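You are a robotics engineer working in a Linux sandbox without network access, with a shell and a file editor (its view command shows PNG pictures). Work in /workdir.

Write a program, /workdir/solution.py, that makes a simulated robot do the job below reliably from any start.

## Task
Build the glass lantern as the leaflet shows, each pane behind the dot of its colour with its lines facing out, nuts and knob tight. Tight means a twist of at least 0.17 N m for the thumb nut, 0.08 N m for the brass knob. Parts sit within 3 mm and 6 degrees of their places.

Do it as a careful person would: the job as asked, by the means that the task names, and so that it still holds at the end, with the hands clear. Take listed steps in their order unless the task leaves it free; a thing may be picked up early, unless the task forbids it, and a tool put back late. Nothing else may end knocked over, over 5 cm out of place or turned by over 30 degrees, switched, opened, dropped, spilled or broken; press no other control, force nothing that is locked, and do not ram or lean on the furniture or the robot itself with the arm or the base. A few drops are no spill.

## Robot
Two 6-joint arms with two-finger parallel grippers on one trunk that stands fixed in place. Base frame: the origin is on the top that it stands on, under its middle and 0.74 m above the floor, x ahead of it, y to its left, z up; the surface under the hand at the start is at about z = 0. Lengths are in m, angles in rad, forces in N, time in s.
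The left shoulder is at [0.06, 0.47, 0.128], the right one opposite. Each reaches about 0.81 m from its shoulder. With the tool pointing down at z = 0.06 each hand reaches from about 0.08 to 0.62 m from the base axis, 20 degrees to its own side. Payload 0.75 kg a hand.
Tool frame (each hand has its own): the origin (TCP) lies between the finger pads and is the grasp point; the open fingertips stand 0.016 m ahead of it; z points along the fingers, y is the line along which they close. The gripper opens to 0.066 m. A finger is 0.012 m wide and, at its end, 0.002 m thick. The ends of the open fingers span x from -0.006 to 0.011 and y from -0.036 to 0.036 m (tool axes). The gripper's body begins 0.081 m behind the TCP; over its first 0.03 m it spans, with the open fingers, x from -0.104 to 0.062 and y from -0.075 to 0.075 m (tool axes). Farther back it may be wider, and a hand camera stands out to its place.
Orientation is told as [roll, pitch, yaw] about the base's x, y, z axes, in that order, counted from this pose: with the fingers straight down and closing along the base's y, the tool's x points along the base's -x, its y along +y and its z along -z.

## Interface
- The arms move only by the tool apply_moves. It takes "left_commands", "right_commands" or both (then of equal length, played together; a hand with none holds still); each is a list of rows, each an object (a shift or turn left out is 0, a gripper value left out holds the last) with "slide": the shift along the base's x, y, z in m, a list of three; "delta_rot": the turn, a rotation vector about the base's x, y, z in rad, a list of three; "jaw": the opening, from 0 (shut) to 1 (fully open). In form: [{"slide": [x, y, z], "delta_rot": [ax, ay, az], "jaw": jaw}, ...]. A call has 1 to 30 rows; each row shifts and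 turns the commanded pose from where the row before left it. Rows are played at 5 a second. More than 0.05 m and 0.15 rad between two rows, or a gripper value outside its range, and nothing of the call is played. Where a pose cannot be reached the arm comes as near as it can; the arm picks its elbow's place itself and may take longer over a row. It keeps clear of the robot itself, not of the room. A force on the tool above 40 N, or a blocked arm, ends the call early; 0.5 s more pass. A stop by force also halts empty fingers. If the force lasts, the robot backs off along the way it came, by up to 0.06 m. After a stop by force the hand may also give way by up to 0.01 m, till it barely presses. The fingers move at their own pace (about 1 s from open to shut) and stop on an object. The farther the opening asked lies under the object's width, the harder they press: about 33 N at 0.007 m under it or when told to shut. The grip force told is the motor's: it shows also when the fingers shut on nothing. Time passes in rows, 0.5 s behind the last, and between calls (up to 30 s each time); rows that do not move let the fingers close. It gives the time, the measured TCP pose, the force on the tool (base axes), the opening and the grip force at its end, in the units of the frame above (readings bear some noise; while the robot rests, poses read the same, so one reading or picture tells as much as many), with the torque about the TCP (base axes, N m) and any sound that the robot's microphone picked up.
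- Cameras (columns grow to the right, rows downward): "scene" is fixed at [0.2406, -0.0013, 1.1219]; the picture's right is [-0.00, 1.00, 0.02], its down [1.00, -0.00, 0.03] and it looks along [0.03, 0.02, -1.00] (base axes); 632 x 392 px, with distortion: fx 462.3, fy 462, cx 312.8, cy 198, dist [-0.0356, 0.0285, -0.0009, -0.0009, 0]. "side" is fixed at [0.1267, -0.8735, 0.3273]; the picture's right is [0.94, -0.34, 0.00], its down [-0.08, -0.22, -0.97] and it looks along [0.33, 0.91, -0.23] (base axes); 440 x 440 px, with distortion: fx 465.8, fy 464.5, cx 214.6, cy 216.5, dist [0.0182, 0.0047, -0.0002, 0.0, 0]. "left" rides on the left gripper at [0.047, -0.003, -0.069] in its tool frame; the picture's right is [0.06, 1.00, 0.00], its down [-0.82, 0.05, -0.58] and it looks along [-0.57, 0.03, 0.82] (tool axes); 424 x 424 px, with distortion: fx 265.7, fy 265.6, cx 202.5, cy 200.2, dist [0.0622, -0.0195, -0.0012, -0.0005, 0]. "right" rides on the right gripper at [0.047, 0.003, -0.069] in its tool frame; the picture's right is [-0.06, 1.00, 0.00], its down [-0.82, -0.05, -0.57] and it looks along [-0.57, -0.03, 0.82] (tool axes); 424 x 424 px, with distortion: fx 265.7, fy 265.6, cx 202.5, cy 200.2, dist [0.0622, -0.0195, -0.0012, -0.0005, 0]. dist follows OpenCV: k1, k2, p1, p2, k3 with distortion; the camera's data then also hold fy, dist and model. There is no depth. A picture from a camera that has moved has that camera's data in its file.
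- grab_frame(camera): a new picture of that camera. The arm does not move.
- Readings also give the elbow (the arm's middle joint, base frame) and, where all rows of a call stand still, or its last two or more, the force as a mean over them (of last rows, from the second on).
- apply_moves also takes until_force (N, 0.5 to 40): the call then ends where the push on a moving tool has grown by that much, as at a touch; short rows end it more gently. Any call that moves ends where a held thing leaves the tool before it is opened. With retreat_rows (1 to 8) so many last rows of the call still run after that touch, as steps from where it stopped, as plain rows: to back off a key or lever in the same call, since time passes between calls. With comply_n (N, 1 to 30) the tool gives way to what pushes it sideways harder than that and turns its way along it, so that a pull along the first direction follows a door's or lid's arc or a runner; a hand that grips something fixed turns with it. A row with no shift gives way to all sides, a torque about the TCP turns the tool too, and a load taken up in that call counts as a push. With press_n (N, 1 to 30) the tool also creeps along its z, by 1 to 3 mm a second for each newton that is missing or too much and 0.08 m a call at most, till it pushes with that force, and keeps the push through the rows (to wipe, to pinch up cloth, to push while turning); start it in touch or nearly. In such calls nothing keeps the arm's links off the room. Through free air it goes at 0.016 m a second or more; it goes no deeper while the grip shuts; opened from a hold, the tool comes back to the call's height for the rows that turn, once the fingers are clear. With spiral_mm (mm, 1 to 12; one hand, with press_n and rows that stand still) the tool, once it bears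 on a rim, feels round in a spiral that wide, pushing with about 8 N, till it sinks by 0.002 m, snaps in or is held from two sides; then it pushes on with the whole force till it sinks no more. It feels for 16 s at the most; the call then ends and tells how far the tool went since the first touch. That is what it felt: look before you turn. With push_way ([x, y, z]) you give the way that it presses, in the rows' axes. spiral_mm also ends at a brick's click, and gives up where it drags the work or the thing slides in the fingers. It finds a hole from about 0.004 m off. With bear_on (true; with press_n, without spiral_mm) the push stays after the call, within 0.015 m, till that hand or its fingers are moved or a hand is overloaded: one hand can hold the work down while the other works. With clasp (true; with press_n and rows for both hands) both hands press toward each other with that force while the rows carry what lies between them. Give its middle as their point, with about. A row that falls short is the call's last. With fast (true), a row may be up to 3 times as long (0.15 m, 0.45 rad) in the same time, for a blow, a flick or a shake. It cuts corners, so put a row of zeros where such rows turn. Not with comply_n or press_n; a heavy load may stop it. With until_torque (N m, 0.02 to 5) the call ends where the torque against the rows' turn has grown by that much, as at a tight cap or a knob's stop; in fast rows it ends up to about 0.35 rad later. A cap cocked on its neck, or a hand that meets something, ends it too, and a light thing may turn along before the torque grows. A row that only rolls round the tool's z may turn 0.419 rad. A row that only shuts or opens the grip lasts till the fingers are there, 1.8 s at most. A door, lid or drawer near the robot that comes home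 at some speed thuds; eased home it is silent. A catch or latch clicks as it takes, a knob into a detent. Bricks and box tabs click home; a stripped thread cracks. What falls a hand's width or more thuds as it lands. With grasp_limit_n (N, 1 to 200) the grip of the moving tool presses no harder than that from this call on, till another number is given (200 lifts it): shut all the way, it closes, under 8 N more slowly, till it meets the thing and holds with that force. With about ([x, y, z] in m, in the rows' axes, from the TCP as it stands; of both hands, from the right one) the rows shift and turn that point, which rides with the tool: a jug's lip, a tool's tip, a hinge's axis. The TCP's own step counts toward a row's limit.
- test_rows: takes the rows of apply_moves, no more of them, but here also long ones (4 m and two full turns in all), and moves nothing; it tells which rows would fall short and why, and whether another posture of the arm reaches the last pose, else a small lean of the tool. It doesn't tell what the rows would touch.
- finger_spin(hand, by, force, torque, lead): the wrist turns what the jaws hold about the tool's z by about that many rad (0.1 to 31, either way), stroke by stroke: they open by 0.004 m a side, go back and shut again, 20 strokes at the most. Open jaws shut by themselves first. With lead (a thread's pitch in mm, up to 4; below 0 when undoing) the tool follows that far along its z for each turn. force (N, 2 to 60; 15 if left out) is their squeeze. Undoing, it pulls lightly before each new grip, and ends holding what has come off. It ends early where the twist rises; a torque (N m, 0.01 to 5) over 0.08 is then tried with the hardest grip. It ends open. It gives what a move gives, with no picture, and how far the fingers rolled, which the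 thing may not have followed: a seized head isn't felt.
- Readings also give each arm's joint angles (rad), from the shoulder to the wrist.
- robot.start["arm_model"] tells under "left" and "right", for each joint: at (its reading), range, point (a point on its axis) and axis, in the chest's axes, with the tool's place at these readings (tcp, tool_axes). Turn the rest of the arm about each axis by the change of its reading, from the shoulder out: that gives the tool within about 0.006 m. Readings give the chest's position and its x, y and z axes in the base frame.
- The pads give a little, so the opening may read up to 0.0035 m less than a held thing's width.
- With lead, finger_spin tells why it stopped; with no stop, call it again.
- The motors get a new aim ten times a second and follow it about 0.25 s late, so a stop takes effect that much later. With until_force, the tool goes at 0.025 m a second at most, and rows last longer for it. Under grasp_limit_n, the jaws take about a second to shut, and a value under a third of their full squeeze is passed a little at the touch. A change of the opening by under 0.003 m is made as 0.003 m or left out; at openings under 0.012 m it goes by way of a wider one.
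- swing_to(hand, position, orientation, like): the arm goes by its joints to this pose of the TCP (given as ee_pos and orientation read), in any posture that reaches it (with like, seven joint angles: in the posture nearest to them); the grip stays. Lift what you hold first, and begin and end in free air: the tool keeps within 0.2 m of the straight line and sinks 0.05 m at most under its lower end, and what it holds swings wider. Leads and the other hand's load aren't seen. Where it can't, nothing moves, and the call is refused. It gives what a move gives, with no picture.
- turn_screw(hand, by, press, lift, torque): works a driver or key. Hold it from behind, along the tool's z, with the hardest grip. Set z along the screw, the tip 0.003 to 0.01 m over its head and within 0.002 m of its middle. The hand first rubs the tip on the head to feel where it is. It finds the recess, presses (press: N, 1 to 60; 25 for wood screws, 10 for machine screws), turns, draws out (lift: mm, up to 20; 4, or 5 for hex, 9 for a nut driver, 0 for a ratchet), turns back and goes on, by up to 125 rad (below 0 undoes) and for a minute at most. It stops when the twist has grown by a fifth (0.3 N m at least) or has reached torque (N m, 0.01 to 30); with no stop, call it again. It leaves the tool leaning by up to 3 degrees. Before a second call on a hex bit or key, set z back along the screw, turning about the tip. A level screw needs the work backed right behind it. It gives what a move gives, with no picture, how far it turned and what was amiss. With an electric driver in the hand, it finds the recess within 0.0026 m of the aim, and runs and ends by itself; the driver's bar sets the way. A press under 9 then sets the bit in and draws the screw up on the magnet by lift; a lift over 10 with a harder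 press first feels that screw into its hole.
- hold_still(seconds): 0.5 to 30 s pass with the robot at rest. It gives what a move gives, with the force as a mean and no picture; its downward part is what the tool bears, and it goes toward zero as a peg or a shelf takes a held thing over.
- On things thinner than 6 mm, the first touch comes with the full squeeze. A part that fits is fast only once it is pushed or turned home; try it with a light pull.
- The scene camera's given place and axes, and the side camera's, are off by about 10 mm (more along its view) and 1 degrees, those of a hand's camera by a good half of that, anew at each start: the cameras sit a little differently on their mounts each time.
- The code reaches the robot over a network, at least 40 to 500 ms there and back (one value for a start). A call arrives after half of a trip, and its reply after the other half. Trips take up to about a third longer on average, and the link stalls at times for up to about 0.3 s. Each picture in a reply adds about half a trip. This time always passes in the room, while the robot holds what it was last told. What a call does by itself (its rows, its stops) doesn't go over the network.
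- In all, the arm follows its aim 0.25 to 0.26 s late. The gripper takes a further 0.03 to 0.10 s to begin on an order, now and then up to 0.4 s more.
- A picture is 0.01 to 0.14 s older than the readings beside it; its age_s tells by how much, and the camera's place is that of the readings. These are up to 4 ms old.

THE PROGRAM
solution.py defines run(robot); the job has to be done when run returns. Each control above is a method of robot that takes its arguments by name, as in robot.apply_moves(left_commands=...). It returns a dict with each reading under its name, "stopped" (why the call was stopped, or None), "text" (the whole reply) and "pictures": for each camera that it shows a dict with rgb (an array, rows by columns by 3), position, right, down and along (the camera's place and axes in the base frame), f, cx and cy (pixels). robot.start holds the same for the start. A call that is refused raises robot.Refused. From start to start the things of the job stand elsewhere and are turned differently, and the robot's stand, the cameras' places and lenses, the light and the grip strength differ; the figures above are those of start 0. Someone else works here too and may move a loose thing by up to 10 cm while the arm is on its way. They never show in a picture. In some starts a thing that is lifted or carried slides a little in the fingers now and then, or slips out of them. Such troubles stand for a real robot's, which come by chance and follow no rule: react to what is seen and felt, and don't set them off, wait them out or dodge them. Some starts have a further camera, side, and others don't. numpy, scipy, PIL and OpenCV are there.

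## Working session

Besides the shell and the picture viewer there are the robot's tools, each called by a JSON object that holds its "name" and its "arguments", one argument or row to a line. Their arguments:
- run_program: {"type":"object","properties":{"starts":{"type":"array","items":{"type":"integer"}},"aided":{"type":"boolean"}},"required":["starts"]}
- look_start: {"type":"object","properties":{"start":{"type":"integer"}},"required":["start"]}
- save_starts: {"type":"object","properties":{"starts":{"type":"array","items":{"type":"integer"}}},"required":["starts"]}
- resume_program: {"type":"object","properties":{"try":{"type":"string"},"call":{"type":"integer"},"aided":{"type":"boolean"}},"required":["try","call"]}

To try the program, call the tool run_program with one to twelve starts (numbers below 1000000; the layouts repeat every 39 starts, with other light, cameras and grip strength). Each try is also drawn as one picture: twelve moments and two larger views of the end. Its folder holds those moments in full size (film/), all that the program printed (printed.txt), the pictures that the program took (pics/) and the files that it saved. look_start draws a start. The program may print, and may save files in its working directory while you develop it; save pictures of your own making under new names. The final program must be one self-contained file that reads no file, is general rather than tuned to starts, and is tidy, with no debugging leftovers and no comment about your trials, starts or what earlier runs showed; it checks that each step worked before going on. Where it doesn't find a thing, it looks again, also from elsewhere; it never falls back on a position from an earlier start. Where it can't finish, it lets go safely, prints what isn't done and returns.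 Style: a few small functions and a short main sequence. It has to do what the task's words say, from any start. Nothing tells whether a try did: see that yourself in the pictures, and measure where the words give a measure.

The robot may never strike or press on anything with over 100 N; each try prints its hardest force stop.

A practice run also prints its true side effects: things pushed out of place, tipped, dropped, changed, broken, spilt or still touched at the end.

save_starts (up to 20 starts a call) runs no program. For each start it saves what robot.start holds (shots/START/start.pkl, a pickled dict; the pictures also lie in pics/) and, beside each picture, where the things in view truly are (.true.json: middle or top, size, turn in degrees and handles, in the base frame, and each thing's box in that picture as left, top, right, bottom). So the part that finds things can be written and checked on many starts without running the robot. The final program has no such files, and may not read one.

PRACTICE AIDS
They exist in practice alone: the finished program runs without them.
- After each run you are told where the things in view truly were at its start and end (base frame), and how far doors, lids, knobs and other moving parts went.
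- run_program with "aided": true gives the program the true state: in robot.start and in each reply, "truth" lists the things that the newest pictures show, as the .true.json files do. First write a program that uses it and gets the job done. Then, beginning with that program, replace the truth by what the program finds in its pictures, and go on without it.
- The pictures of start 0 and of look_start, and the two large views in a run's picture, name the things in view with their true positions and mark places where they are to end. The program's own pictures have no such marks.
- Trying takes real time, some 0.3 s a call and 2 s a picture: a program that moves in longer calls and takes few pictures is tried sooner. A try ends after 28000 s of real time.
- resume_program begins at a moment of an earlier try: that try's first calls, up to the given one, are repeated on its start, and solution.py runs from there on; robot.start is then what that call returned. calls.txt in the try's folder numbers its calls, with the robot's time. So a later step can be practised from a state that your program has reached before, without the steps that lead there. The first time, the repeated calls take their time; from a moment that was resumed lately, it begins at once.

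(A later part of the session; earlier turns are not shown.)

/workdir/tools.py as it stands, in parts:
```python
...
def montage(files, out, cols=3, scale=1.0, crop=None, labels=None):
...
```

View /workdir/tmp/m1.png

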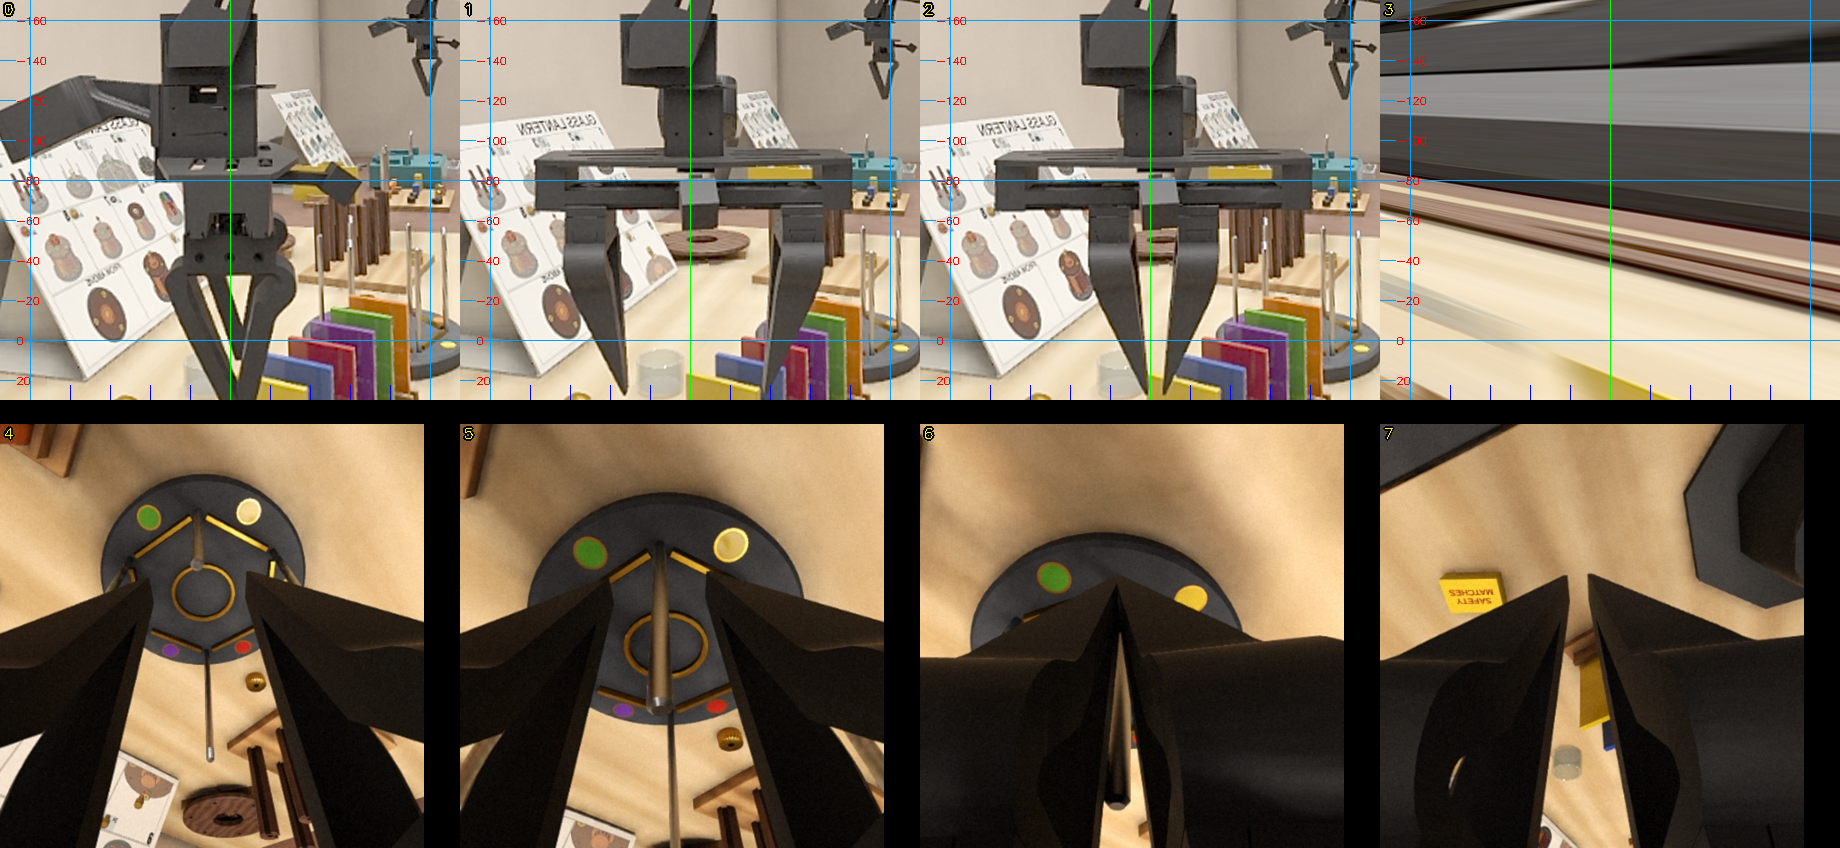

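```bash
cd /workdir && ls dev runs tmp | head -120 && cat dev/lib0.py
```

```text
dev:
cal1.py
cal2.py
cal3.py
cal4.py
e1.py
e2.py
e3.py
e4.py
e5.py
lag.py
lib0.py
vis0.py

runs:
003_start0
004_start0
004_start1
004_start2
004_start3
005_start0
005_start5
006_start0
007_start0
007_start5
007_start6
008_start0

tmp:
cal1.pkl
cal2.pkl
m1.png
m2.png
p.png
import numpy as np, pickle, time, cv2
from scipy.spatial.transform import Rotation as Rot
np.set_printoptions(precision=4,suppress=True,linewidth=170)
R0=np.diag([-1.,1,-1])
def rot(rpy): return Rot.from_euler('xyz',rpy).as_matrix()@R0
def rv(v): return cv2.Rodrigues(np.asarray(v,float))[0]
def vr(R): return Rot.from_matrix(R).as_rotvec()
def pose(p,R):
    T=np.eye(4);T[:3,:3]=R;T[:3,3]=p;return T
J6=[0,1,3,4,5,6]
class Kin:
    def __init__(s,m,chest=(0,0,0.128)):
        s.at=np.array(m['at'])[J6];s.pt=np.array(m['point'])[J6]+chest;s.ax=np.array(m['axis'])[J6]
        s.ax/=np.linalg.norm(s.ax,axis=1)[:,None]
        s.rng=np.array(m['range'])[J6]
        s.T=pose(np.array(m['tcp'])+chest,Rot.from_matrix(np.array(m['tool_axes']).T).as_matrix())
    def fk(s,q,jac=False):
        T=np.eye(4);A=[];P=[]
        for a,p,d in zip(s.ax,s.pt,q-s.at):
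            A.append(T[:3,:3]@a);P.append(T[:3,:3]@p+T[:3,3])
            R=rv(a*d);T=T@pose(p-R@p,R)
        T=T@s.T
        if not jac:return T
        A=np.array(A);P=np.array(P)
        return T,np.vstack([np.cross(A,T[:3,3]-P).T,A.T])
    def ik(s,G,q,n=40):
        q=np.array(q,float)
        for _ in range(n):
            T,J=s.fk(q,True)
            e=np.r_[G[:3,3]-T[:3,3],vr(G[:3,:3]@T[:3,:3].T)]
            if np.abs(e).max()<1e-7:break
            d=np.linalg.solve(J.T@J+1e-6*np.eye(6),J.T@e)
            q+=d*min(1,0.3/np.abs(d).max())
        return q
LOG=[]
class Arm:
    def __init__(s,robot,h):
        s.robot,s.h=robot,h
        s.k=Kin(robot.start['arm_model'][h]);s.read(robot.start);s.cmd=s.T.copy();s.qc=s.q.copy()
    def read(s,r):
        s.r=r;h=s.h
        s.T=pose(r[h+'_ee_pos'],rot(r[h+'_orientation']));s.qr=np.array(r[h+'_joint angles'])[J6]
        s.q=s.k.ik(s.T,s.qr);s.w=np.r_[r[h+'_ft_force'],r[h+'_wrist_torque']]
        s.tau=s.k.fk(s.q,True)[1].T@s.w
    def go(s,G,jaw=None,step=0.04,extra=0,tag='',**kw):
        dp=G[:3,3]-s.cmd[:3,3];dv=vr(G[:3,:3]@s.cmd[:3,:3].T)
        n=int(max(1,np.ceil(np.linalg.norm(dp)/step),np.ceil(np.linalg.norm(dv)/0.13)))
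        rows=[{'slide':list(dp/n),'delta_rot':list(dv/n)} for _ in range(n)]+[{} for _ in range(extra)]
        for r in rows:
            r.setdefault('slide',[0,0,0])
            if jaw is not None:r['jaw']=jaw
        while rows:
            r=s.robot.apply_moves(**{s.h+'_commands':rows[:30]},**kw);rows=rows[30:]
        s.cmd=G.copy();s.read(r);s.qc=s.k.ik(G,s.q)
        notes=[l for l in r['text'].split('\n') if not l.startswith(('time','left_','right_','chest','left joints','right joints'))]
        if notes or r['stopped']:print('NOTE',notes,r['stopped'])
        LOG.append(dict(kind='move',h=s.h,tag=tag,cmd=G.copy(),qc=s.qc,q=s.q,qr=s.qr,T=s.T,w=s.w,tau=s.tau,t=r['time']))
        return r
    def to(s,p,rpy,**kw): return s.go(pose(p,rot(rpy)),**kw)
    def snap(s,tag='',cam=None):
        r=s.robot.grab_frame(camera=cam or s.h)
        LOG.append(dict(kind='pic',h=s.h,tag=tag,pic=r['pictures'][cam or s.h],q=s.q,T=s.T,tau=s.tau,qc=s.qc,width=s.r[s.h+'_gripper_width'],truth=r.get('truth')))
        return r
def save(robot):
    pickle.dump(dict(log=LOG,start={k:v for k,v in robot.start.items()}),open('log.pkl','wb'))
SH={'left':np.array([0.06,0.47,0.128]),'right':np.array([0.06,-0.47,0.128])}
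def tool(az,tilt=0,tilt_az=None):
    "camera looks toward azimuth az; the fingers lean by tilt toward tilt_az"
    ta=az if tilt_az is None else tilt_az
    return rv(np.array([np.sin(ta),-np.cos(ta),0])*tilt)@rv([0,0,az])@R0
def reach(h,G): return np.linalg.norm(G[:3,3]-0.2*G[:3,2]-SH[h])
def aim(target,R,dist,off=0.33):
    "TCP pose whose camera sees target at that distance, off rad from the tool axis"
    cam=np.array(target)-dist*(R@[-np.sin(off),0,np.cos(off)])
    return pose(cam-R@[0.047,0,-0.069],R)
def radial(h,p): return np.arctan2(p[1]-SH[h][1],p[0]-SH[h][0])
```

```bash
cd /workdir && cat dev/vis0.py && cat dev/cal1.py && cat dev/cal4.py && cat tools.py
```

```text
import numpy as np, cv2, pickle
from dev.lib0 import *
from scipy.ndimage import map_coordinates
class View:
    def __init__(s,p):
        s.rgb=p['rgb'];s.f=np.array([p['f'],p.get('fy',p['f'])]);s.c=np.array([p['cx'],p['cy']]);s.d=np.array(p.get('dist',[0]*5),float)
        s.T=pose(p['position'],Rot.from_matrix(np.array([p['right'],p['down'],p['along']]).T).as_matrix())
        s.im=s.rgb.astype(np.float32)
        s.V=s.im.max(2)
    def proj(s,P):
        x,y=P[...,0]/P[...,2],P[...,1]/P[...,2];r=np.minimum(x*x+y*y,2);k1,k2,p1,p2,k3=s.d
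        g=1+r*(k1+r*(k2+r*k3))
        return np.stack([x*g+2*p1*x*y+p2*(r+2*x*x),y*g+p1*(r+2*y*y)+2*p2*x*y],-1)*s.f+s.c
    def ray(s,uv):
        K=np.array([[s.f[0],0,s.c[0]],[0,s.f[1],s.c[1]],[0,0,1]])
        n=cv2.undistortPoints(np.array(uv,float).reshape(-1,1,2),K,s.d).reshape(-1,2)
        return np.c_[n,np.ones(len(n))]
def tr(T,P): return P@T[:3,:3].T+T[:3,3]
def inv(T): return np.linalg.inv(T)
def ex(x): return pose(x[:3],rv(x[3:6]))
def lg(T): return np.r_[T[:3,3],vr(T[:3,:3])]
def samp(im,uv):
    return cv2.remap(im,uv[...,0].astype(np.float32),uv[...,1].astype(np.float32),cv2.INTER_CUBIC,borderMode=cv2.BORDER_REPLICATE)
def circle(c,r,n,sign,tag=0):
    a=(np.arange(n)+.5)*2*np.pi/n;u=np.c_[np.cos(a),np.sin(a),0*a]
    return np.c_[np.array(c)+r*u,np.c_[-u[:,1],u[:,0],0*a],u,np.full(n,sign),np.full(n,tag)]
def line(a,b,out,n,sign,tag=0):
    a,b=np.array(a,float),np.array(b,float);t=((np.arange(n)+.5)/n)[:,None]
    return np.c_[a+t*(b-a),np.tile((b-a)/np.linalg.norm(b-a),(n,1)),np.tile(out,(n,1)),np.full(n,sign),np.full(n,tag)]
def sides(c,r,z0,z1,eye,n,sign,tag=0):
    d=eye[:2]-np.array(c[:2]);a=np.arctan2(d[1],d[0]);b=np.arccos(min(1,r/np.linalg.norm(d)))
    L=[]
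    for e in (a+b,a-b):
        u=np.array([np.cos(e),np.sin(e),0]);p=np.r_[c[:2],0]+r*u
        L.append(line(p+[0,0,z0],p+[0,0,z1],u,n,sign,tag))
    return np.vstack(L)
def normals(v,T,M):
    uv=v.proj(tr(T,M[:,:3]));t=v.proj(tr(T,M[:,:3]+1e-4*M[:,3:6]))-uv;o=v.proj(tr(T,M[:,:3]+1e-4*M[:,6:9]))-uv
    n=np.c_[t[:,1],-t[:,0]];n/=np.linalg.norm(n,axis=1)[:,None]+1e-12
    return uv,n*np.where((n*o).sum(1)<0,-1,1)[:,None]
def edges(v,uv,n,sign,rng,im=None):
    s=np.arange(-rng-1,rng+1.01,.5);t=np.c_[-n[:,1],n[:,0]]
    im=v.V if im is None else im
    prof=sum(samp(im,uv[:,None]+s[None,:,None]*n[:,None]+k*t[:,None]) for k in(-1,0,1))/3
    g=prof[:,2:]-prof[:,:-2];s=s[1:-1]
    g=np.where(sign[:,None]==0,np.abs(g),g*sign[:,None])
    peak=(g[:,1:-1]>=g[:,:-2])&(g[:,1:-1]>g[:,2:])
    sc=np.where(peak,np.minimum(g[:,1:-1],25)*np.exp(-.5*(s[1:-1]/(rng*.7))**2),-1)
    i=sc.argmax(1)+1;k=np.arange(len(i));a,b,c=g[k,i-1],g[k,i],g[k,i+1]
    off=s[i]+.25*(a-c)/np.minimum(a-2*b+c,-1e-6)
    ok=(sc.max(1)>0)&(b>4)
    return np.where(ok,off,0),np.where(ok,np.minimum(b/20,1),0)
def fingermask(v):
    dark=(cv2.GaussianBlur(v.V,(0,0),1.5)<62).astype(np.uint8)
    m=np.zeros_like(dark)
    for poly in ([(0,150),(60,135),(112,135),(118,200),(60,424),(0,424)],[(424,170),(340,135),(282,135),(275,200),(360,424),(424,424)]):cv2.fillPoly(m,[np.array(poly)],1)
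    return cv2.dilate(m&dark,np.ones((7,7),np.uint8))
def visible(v,uv,mask):
    h,w=v.V.shape;ok=(uv[:,0]>3)&(uv[:,0]<w-4)&(uv[:,1]>3)&(uv[:,1]<h-4)
    ij=np.clip(uv.round().astype(int),0,[w-1,h-1])
    return ok&(mask[ij[:,1],ij[:,0]]==0)
def draw(v,T,M,im=None,sc=3,col=(0,255,0)):
    if im is None: im=cv2.resize((255*(v.rgb[...,::-1]/255.)**.7).astype(np.uint8),None,fx=sc,fy=sc,interpolation=cv2.INTER_CUBIC)
    for p in v.proj(tr(T,M[:,:3])):
        if np.all(np.abs(p)<2000):cv2.circle(im,tuple(int(x) for x in ((p+.5)*sc-.5)*16),16,col,-1,cv2.LINE_AA,4)
    return im
def search(v,T,M,rad,mask,im=None):
    uv,n=normals(v,T,M);G=cv2.GaussianBlur(v.V if im is None else im,(0,0),1.5)
    gx,gy=cv2.Sobel(G,cv2.CV_32F,1,0),cv2.Sobel(G,cv2.CV_32F,0,1);m=np.hypot(gx,gy)+40;gx,gy=gx/m*(mask==0),gy/m*(mask==0)
    p=3*rad;gx,gy=np.pad(gx,p),np.pad(gy,p);S=np.zeros((2*rad+1,)*2);h,w=gx.shape
    for (x,y),nn,sg in zip(uv.round().astype(int)+p,n,M[:,9]):
        if x<rad or y<rad or x>=w-rad-1 or y>=h-rad-1:continue
        d=gx[y-rad:y+rad+1,x-rad:x+rad+1]*nn[0]+gy[y-rad:y+rad+1,x-rad:x+rad+1]*nn[1]
        S+=d*sg if sg else 0.5*np.abs(d)
    y,x=np.unravel_index(S.argmax(),S.shape);c=uv.mean(0);a,b=v.ray([c,c+[x-rad,y-rad]])
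    w=np.cross(a/np.linalg.norm(a),b/np.linalg.norm(b))
    return pose([0,0,0],rv(w))@T,S.max()/len(M)
def fit(v,T,model,mask,rngs=(8,6,4,3,2,2),sig=(.02,.02,.02,.1,.1,.1),im=None):
    x=np.zeros(6);T0=T
    for rng in rngs:
        T=T0@ex(x);M=model(inv(T)[:3,3]);uv,n=normals(v,T,M);k=visible(v,uv,mask);M,uv,n=M[k],uv[k],n[k]
        off,w=edges(v,uv,n,M[:,9],rng,im);e=uv+off[:,None]*n
        res=lambda x:((v.proj(tr(T0@ex(x),M[:,:3]))-e)*n).sum(1)
        for it in range(4):
            r=res(x);J=np.array([(res(x+d)-r)/1e-6 for d in np.eye(6)*1e-6]).T
            W=w/(1+(r/(rng*.25))**2)**2/.5**2;Pi=np.diag(1/np.array(sig)**2)
            x=x-np.linalg.solve(J.T@(J*W[:,None])+Pi,J.T@(W*r)+Pi@x)
    return T0@ex(x),dict(M=M,k=k,e=e,n=n,w=w,r=res(x))
from dev.vis0 import *
from tools import montage
DIM=dict(h=.018,ch=.002,rd=.078,dr=.0095,rail=.055,rw=.0018,rh=.004,tR=.0275,tr=.002,rod=.070,rr=.003,zl=.143,zs=.132,R=.095)
def u(a):return np.array([np.cos(a),np.sin(a),0])
Z=np.array([0,0,1.])
def base_model(eye,D=DIM,rods=True):
    h=D['h'];L=[]
    c=circle([0,0,h-D['ch']],D['R'],90,1,0);near=(c[:,6:9]*(eye-c[:,:3])).sum(1)>0
    c[near,2]=0;c[near,10]=7;L.append(c)
    for k in range(6):
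        a=k*np.pi/3;L.append(circle(u(a)*D['rd']+h*Z,D['dr'],14,-1,1))
        t=u(a+np.pi/2)
        for s in(1,-1):
            p=u(a)*(D['rail']+s*D['rw'])+(h+D['rh'])*Z
            L.append(line(p-t*.026,p+t*.026,s*u(a),8,-1,2))
        if rods:
            p=u(a+np.pi/6)*D['rod'];top=D['zl'] if k%2 else D['zs']
            L.append(sides(p,D['rr'],h+.005,top-.002,eye,12,0,4))
            c=circle(p+top*Z,D['rr'],12,0,5+k%2);L.append(c)
    for s in(1,-1):
        c=circle([0,0,h+D['tr']],D['tR']+s*D['tr'],24,-1,3);c[:,6:9]*=s;L.append(c)
    return np.vstack(L)
if __name__=='__main__':
    out=[];ims=[]
    for st in (0,5,6):
        G=pickle.load(open(f'runs/007_start{st}/log.pkl','rb'))
        t=G['start']['truth'][0];assert 'base' in t['name']
        B=pose(np.array(t['centre'])*[1,1,0],rv([0,0,np.radians(t['yaw']-90)]))
        for i,e in enumerate(e for e in G['log'] if e['kind']=='pic' and e['tag']=='base'):
            v=View(e['pic']);T=inv(v.T)@B;m=fingermask(v)
            T1,s=search(v,T,base_model(inv(T)[:3,3],rods=False),45,m)
            T2,I=fit(v,T1,lambda eye:base_model(eye,rods=False),m)
            out.append(dict(st=st,e=e,T=T2,B=B))
            if i%11==1:
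                ims.append(draw(v,T2,base_model(inv(T2)[:3,3]),sc=2.2)[:620,150:780])
                print(st,e['h'],round(s,2),lg(inv(v.T)@B@inv(T2))*[1e3,1e3,1e3,57.3,57.3,57.3],np.median(np.abs(I['r'])))
    pickle.dump(out,open('tmp/cal1.pkl','wb'));montage(ims[:6],'tmp/m1.png',3)
from dev.vis0 import *
from scipy.optimize import least_squares
src=open('dev/cal3.py').read();exec(src[src.index('out=pickle'):src.index('for st in')])
def fkv(k,Q):
    T=np.tile(np.eye(4),(len(Q),1,1))
    for j in range(6):
        R=Rot.from_rotvec(np.outer(Q[:,j]-k.at[j],k.ax[j])).as_matrix();S=np.tile(np.eye(4),(len(Q),1,1));S[:,:3,:3]=R;S[:,:3,3]=k.pt[j]-R@k.pt[j];T=T@S
    return T@k.T
for st in (0,5,6):
    G=pickle.load(open(f'runs/007_start{st}/log.pkl','rb'))
    print(st,G['start']['chest position'],G['start']['chest axes'],np.array(G['start']['arm_model']['left']['point'])[1],np.array(G['start']['arm_model']['right']['point'])[1])
    for h in('left','right'):
        k=Kin(G['start']['arm_model'][h])
        O=[o for o in out if o['st']==st and o['e']['h']==h and o['q']>.66]
        B=O[0]['B'];V=[View(o['e']['pic']) for o in O]
        X=np.array([lg(inv(o['e']['T'])@v.T) for o,v in zip(O,V)]);X0=ex(np.median(X,0))
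        if st==0:print('X0',lg(X0),'sd',X.std(0),'start',lg(inv(pose(G['start'][h+'_ee_pos'],rot(G['start'][h+'_orientation'])))@View(G['start']['pictures'][h]).T))
        Q=np.array([k.ik(v.T@inv(X0),o['e']['q']) for o,v in zip(O,V)]);Gv=np.array([grav(k,q) for q in Q])
        Tm=np.array([o['T'] for o in O])
        def res(x,mode):
            T=Tm.copy();T[:,:3,3]*=1+x[24];T=T@pose([0,0,x[25]],np.eye(3))
            E=inv(T)@inv(fkv(k,Q+x[:6]+('g' in mode)*x[6:12]*Gv)@X0@ex(x[12:18]))@B@ex(x[18:24])
            E=pose([0,0,-.13],np.eye(3))@E@pose([0,0,.13],np.eye(3))
            R=np.c_[E[:,:3,3]*1e3,Rot.from_matrix(E[:,:3,:3]).as_rotvec()*200]
            pri=np.r_[x[:6]/.04,x[6:12]/.01,x[12:15]/.005,x[15:18]/.012,x[18:20]/.0004,x[20]/1e-4,x[21:23]/.0001,x[23]/.008,x[24]/.1,x[25]/.005]*.2
            return np.r_[R.ravel(),pri]
        for mode in('','g'):
            s=least_squares(res,np.zeros(26),args=(mode,),loss='soft_l1',f_scale=.3,x_scale=.01)
            r=s.fun[:6*len(Q)].reshape(-1,6);x=s.x
            print(st,h[0],'%-1s'%mode,(r.std(0)*[1,1,1,.29,.29,.29]).round(2),'scale %.4f dz %.1f'%(1+x[24],x[25]*1e3),'off',(x[:6]*1e3).round(),'sag',(x[7:11]*1e3).round(1),'cam',(x[12:18]*1e3).round(1),'B',(x[[18,19,23]]*1e3).round(1))
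import cv2, numpy as np, glob, json, pickle
def montage(files, out, cols=3, scale=1.0, crop=None, labels=None):
    ims=[]
    for i,f in enumerate(files):
        im=cv2.imread(f) if isinstance(f,str) else f.copy()
        if crop: im=im[crop[1]:crop[3],crop[0]:crop[2]]
        if scale!=1: im=cv2.resize(im,None,fx=scale,fy=scale,interpolation=cv2.INTER_CUBIC if scale>1 else cv2.INTER_AREA)
        im=np.ascontiguousarray(im)
        lab=labels[i] if labels else (f.split('/')[-1] if isinstance(f,str) else str(i))
        cv2.putText(im,str(lab),(3,14),0,0.5,(0,0,0),3); cv2.putText(im,str(lab),(3,14),0,0.5,(0,255,255),1)
        ims.append(im)
    h=max(i.shape[0] for i in ims); w=max(i.shape[1] for i in ims)
    rows=(len(ims)+cols-1)//cols
    M=np.zeros((rows*h,cols*w,3),np.uint8)
    for k,im in enumerate(ims):
        r,c=divmod(k,cols); M[r*h:r*h+im.shape[0],c*w:c*w+im.shape[1]]=im
    cv2.imwrite(out,M)
def plot(series, out, w=900,h=420, cols=2):
    """series: list of (title, [(x,y),...])"""
    ims=[]
    C=[(255,0,0),(0,0,255),(0,150,0),(0,140,255),(200,0,200),(0,0,0),(150,150,0)]
    for title,S in series:
        im=np.full((h,w,3),255,np.uint8)
        X=np.concatenate([np.asarray(s[0],float) for s in S]);Y=np.concatenate([np.asarray(s[1],float) for s in S])
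        x0,x1,y0,y1=X.min(),X.max()+1e-9,Y.min(),Y.max()+1e-9
        fx=lambda x:(50+(np.asarray(x)-x0)/(x1-x0)*(w-70)).astype(int); fy=lambda y:(h-25-(np.asarray(y)-y0)/(y1-y0)*(h-50)).astype(int)
        def ticks(a,b):
            s=10**np.floor(np.log10((b-a)/5)); s*=min(k for k in(1,2,5,10) if (b-a)/(s*k)<=10)
            return np.arange(np.ceil(a/s),np.floor(b/s)+1)*s
        for t in ticks(x0,x1): cv2.line(im,(int(fx(t)),20),(int(fx(t)),h-20),(225,225,225)); cv2.putText(im,'%g'%round(t,6),(int(fx(t))-10,h-6),0,0.4,(0,0,0))
        for t in ticks(y0,y1): cv2.line(im,(45,int(fy(t))),(w-15,int(fy(t))),(225,225,225)); cv2.putText(im,'%g'%round(t,6),(2,int(fy(t))+4),0,0.4,(0,0,0))
        for k,s in enumerate(S):
            P=np.c_[fx(s[0]),fy(s[1])].astype(np.int32)
            if len(s)<3: cv2.polylines(im,[P],False,C[k%7],1,cv2.LINE_AA)
            for p in P: cv2.circle(im,(int(p[0]),int(p[1])),2,C[k%7],-1)
        cv2.putText(im,title,(60,14),0,0.5,(0,0,0)); ims.append(im)
    montage(ims,out,cols,labels=[' ']*len(ims))
```

View /workdir/start0/pics/000_scene.png

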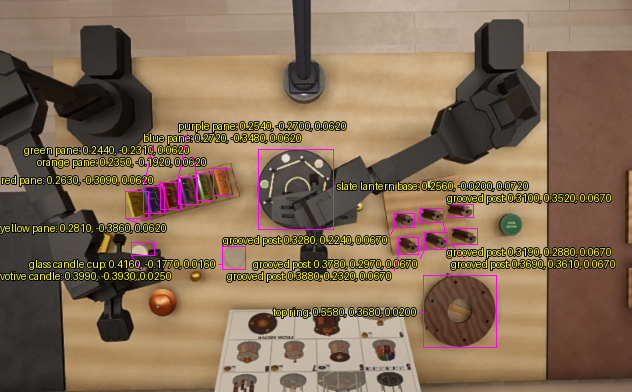

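```bash
cd /workdir && ls runs/003_start0/pics runs/004_start0/pics runs/006_start0/pics runs/008_start0/pics | head -100; cat shots/0/pics/000_scene.true.json | head -c 2500; python3 -c "
import pickle
G=pickle.load(open('runs/007_start0/log.pkl','rb'))
print([(i,e['h'][0],e['tag']) for i,e in enumerate(e for e in G['log'] if e['kind']=='pic')])
"
```

```text
runs/003_start0/pics:
000_left.json
000_left.png
000_right.json
000_right.png
000_scene.json
000_scene.png
000_side.json
000_side.png
002_left.json
002_left.png
004_left.json
004_left.png
007_left.json
007_left.png
010_left.json
010_left.png
013_left.json
013_left.png
016_left.json
016_left.png
019_left.json
019_left.png
024_left.json
024_left.png
026_left.json
026_left.png
029_left.json
029_left.png
031_left.json
031_left.png
035_left.json
035_left.png
037_left.json
037_left.png
040_scene.json
040_scene.png
042_right.json
042_right.png
046_right.json
046_right.png
050_right.json
050_right.png
051_side.json
051_side.png

runs/004_start0/pics:
000_left.json
000_left.png
000_right.json
000_right.png
000_scene.json
000_scene.png
000_side.json
000_side.png

runs/006_start0/pics:
000_left.json
000_left.png
000_right.json
000_right.png
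000_scene.json
000_scene.png
000_side.json
000_side.png

runs/008_start0/pics:
000_left.json
000_left.png
000_right.json
000_right.png
000_scene.json
000_scene.png
000_side.json
000_side.png
004_side.json
004_side.png
005_right.json
005_right.png
008_side.json
008_side.png
009_right.json
009_right.png
011_side.json
011_side.png
012_right.json
012_right.png
015_side.json
015_side.png
016_right.json
016_right.png
023_right.json
023_right.png
027_right.json
027_right.png
039_right.json
039_right.png
040_side.json
040_side.png
{"time_s": 0.0, "things": [{"name": "slate lantern base", "centre": [0.256, -0.02, 0.072], "size": [0.19, 0.19, 0.143], "yaw": 170.0, "tilt": 0, "foot_top_z": [0.0, 0.143], "box": [258, 149, 333, 229]}, {"name": "grooved post", "centre": [0.31, 0.352, 0.067], "size": [0.024, 0.024, 0.106], "yaw": 8.0, "tilt": 0, "foot_top_z": [0.014, 0.12], "box": [447, 204, 473, 217]}, {"name": "grooved post", "centre": [0.319, 0.288, 0.067], "size": [0.024, 0.024, 0.106], "yaw": 8.0, "tilt": 0, "foot_top_z": [0.014, 0.12], "box": [420, 208, 443, 222]}, {"name": "grooved post", "centre": [0.328, 0.224, 0.067], "size": [0.024, 0.024, 0.106], "yaw": 8.0, "tilt": 0, "foot_top_z": [0.014, 0.12], "box": [394, 213, 414, 227]}, {"name": "grooved post", "centre": [0.369, 0.361, 0.067], "size": [0.024, 0.024, 0.106], "yaw": 8.0, "tilt": 0, "foot_top_z": [0.014, 0.12], "box": [451, 228, 477, 244]}, {"name": "grooved post", "centre": [0.378, 0.297, 0.067], "size": [0.024, 0.024, 0.106], "yaw": 8.0, "tilt": 0, "foot_top_z": [0.014, 0.12], "box": [424, 232, 447, 249]}, {"name": "grooved post", "centre": [0.388, 0.232, 0.067], "size": [0.024, 0.024, 0.106], "yaw": 8.0, "tilt": 0, "foot_top_z": [0.014, 0.12], "box": [398, 237, 418, 254]}, {"name": "red pane", "centre": [0.263, -0.309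, 0.062], "size": [0.058, 0.006, 0.1], "yaw": -167.0, "tilt": 0, "foot_top_z": [0.012, 0.112], "box": [160, 182, 180, 209]}, {"name": "orange pane", "centre": [0.235, -0.192, 0.062], "size": [0.058, 0.006, 0.1], "yaw": -167.0, "tilt": 0, "foot_top_z": [0.012, 0.112], "box": [213, 168, 229, 195]}, {"name": "yellow pane", "centre": [0.281, -0.386, 0.062], "size": [0.058, 0.006, 0.1], "yaw": -167.0, "tilt": 0, "foot_top_z": [0.012, 0.112], "box": [125, 191, 148, 218]}, {"name": "green pane", "centre": [0.244, -0.231, 0.062], "size": [0.058, 0.006, 0.1], "yaw": -167.0, "tilt": 0, "foot_top_z": [0.012, 0.112], "box": [196, 173, 213, 200]}, {"name": "blue pane", "centre": [0.272, -0.348, 0.062], "size": [0.058, 0.006, 0.1], "yaw": -167.0, "tilt": 0, "foot_top_z": [0.012, 0.112], "box": [143, 186, 164, 213]}, {"name": "purple pane", "centre": [0.254, -0.27, 0.062], "size": [0.058, 0.006, 0.1], "yaw": -167.0, "tilt": 0, "foot_top_z": [0.012, 0.112], "box": [178, 177, 197, 204]}, {"name": "glass candle cup", "centre": [0.416, -0.177, 0.016], "size": [0.05, 0.05, 0.032], "yaw": -16.0, "tilt": 0, "foot_top_z": [0.0, 0.032], "box": [222, 246, 245, 269]}, {"name": "votive candle", "centre": [0.399, -0.393, 0.025], "size"[(0, 'l', 'scene'), (1, 'l', 'base'), (2, 'l', 'base'), (3, 'l', 'base'), (4, 'l', 'base'), (5, 'l', 'base'), (6, 'l', 'base'), (7, 'l', 'base'), (8, 'l', 'base'), (9, 'l', 'base'), (10, 'l', 'base'), (11, 'l', 'base'), (12, 'l', 'base'), (13, 'l', 'base'), (14, 'l', 'base'), (15, 'l', 'base'), (16, 'l', 'base'), (17, 'l', 'base'), (18, 'l', 'base'), (19, 'l', 'base'), (20, 'l', 'base'), (21, 'l', 'base'), (22, 'l', 'base'), (23, 'l', 'posts'), (24, 'l', 'posts'), (25, 'l', 'posts'), (26, 'l', 'posts'), (27, 'l', 'posts'), (28, 'l', 'post'), (29, 'l', 'post'), (30, 'l',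 'post'), (31, 'l', 'post'), (32, 'l', 'ring'), (33, 'l', 'ring'), (34, 'l', 'ring'), (35, 'l', 'ring'), (36, 'r', 'base'), (37, 'r', 'base'), (38, 'r', 'base'), (39, 'r', 'base'), (40, 'r', 'base'), (41, 'r', 'base'), (42, 'r', 'base'), (43, 'r', 'base'), (44, 'r', 'base'), (45, 'r', 'base'), (46, 'r', 'base'), (47, 'r', 'base'), (48, 'r', 'base'), (49, 'r', 'base'), (50, 'r', 'base'), (51, 'r', 'base'), (52, 'r', 'base'), (53, 'r', 'base'), (54, 'r', 'base'), (55, 'r', 'base'), (56, 'r', 'base'), (57, 'r', 'base'), (58, 'r', 'rack'), (59, 'r', 'rack'), (60, 'r', 'rack'), (61, 'r', 'rack'), (62, 'r', 'rack')]
```

View /workdir/start0/pics/000_side.png

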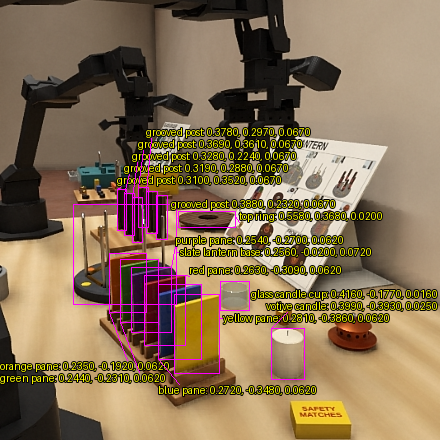

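```bash
cd /workdir && python3 -c "
import pickle,cv2
from tools import *
G=pickle.load(open('runs/007_start0/log.pkl','rb'))
P=[e for e in G['log'] if e['kind']=='pic']
idx=[1,8,23,26,28,30,32,34,58,59,60,62]
montage([P[i]['pic']['rgb'][...,::-1] for i in idx],'tmp/m1.png',4,labels=[str(i)+P[i]['tag'] for i in idx])
montage(['runs/003_start0/pics/%s.png'%n for n in ['002_left','007_left','013_left','019_left','026_left','031_left','037_left','042_right','046_right','050_right']],'tmp/m2.png',4)
"
```

```text
(no output)
```

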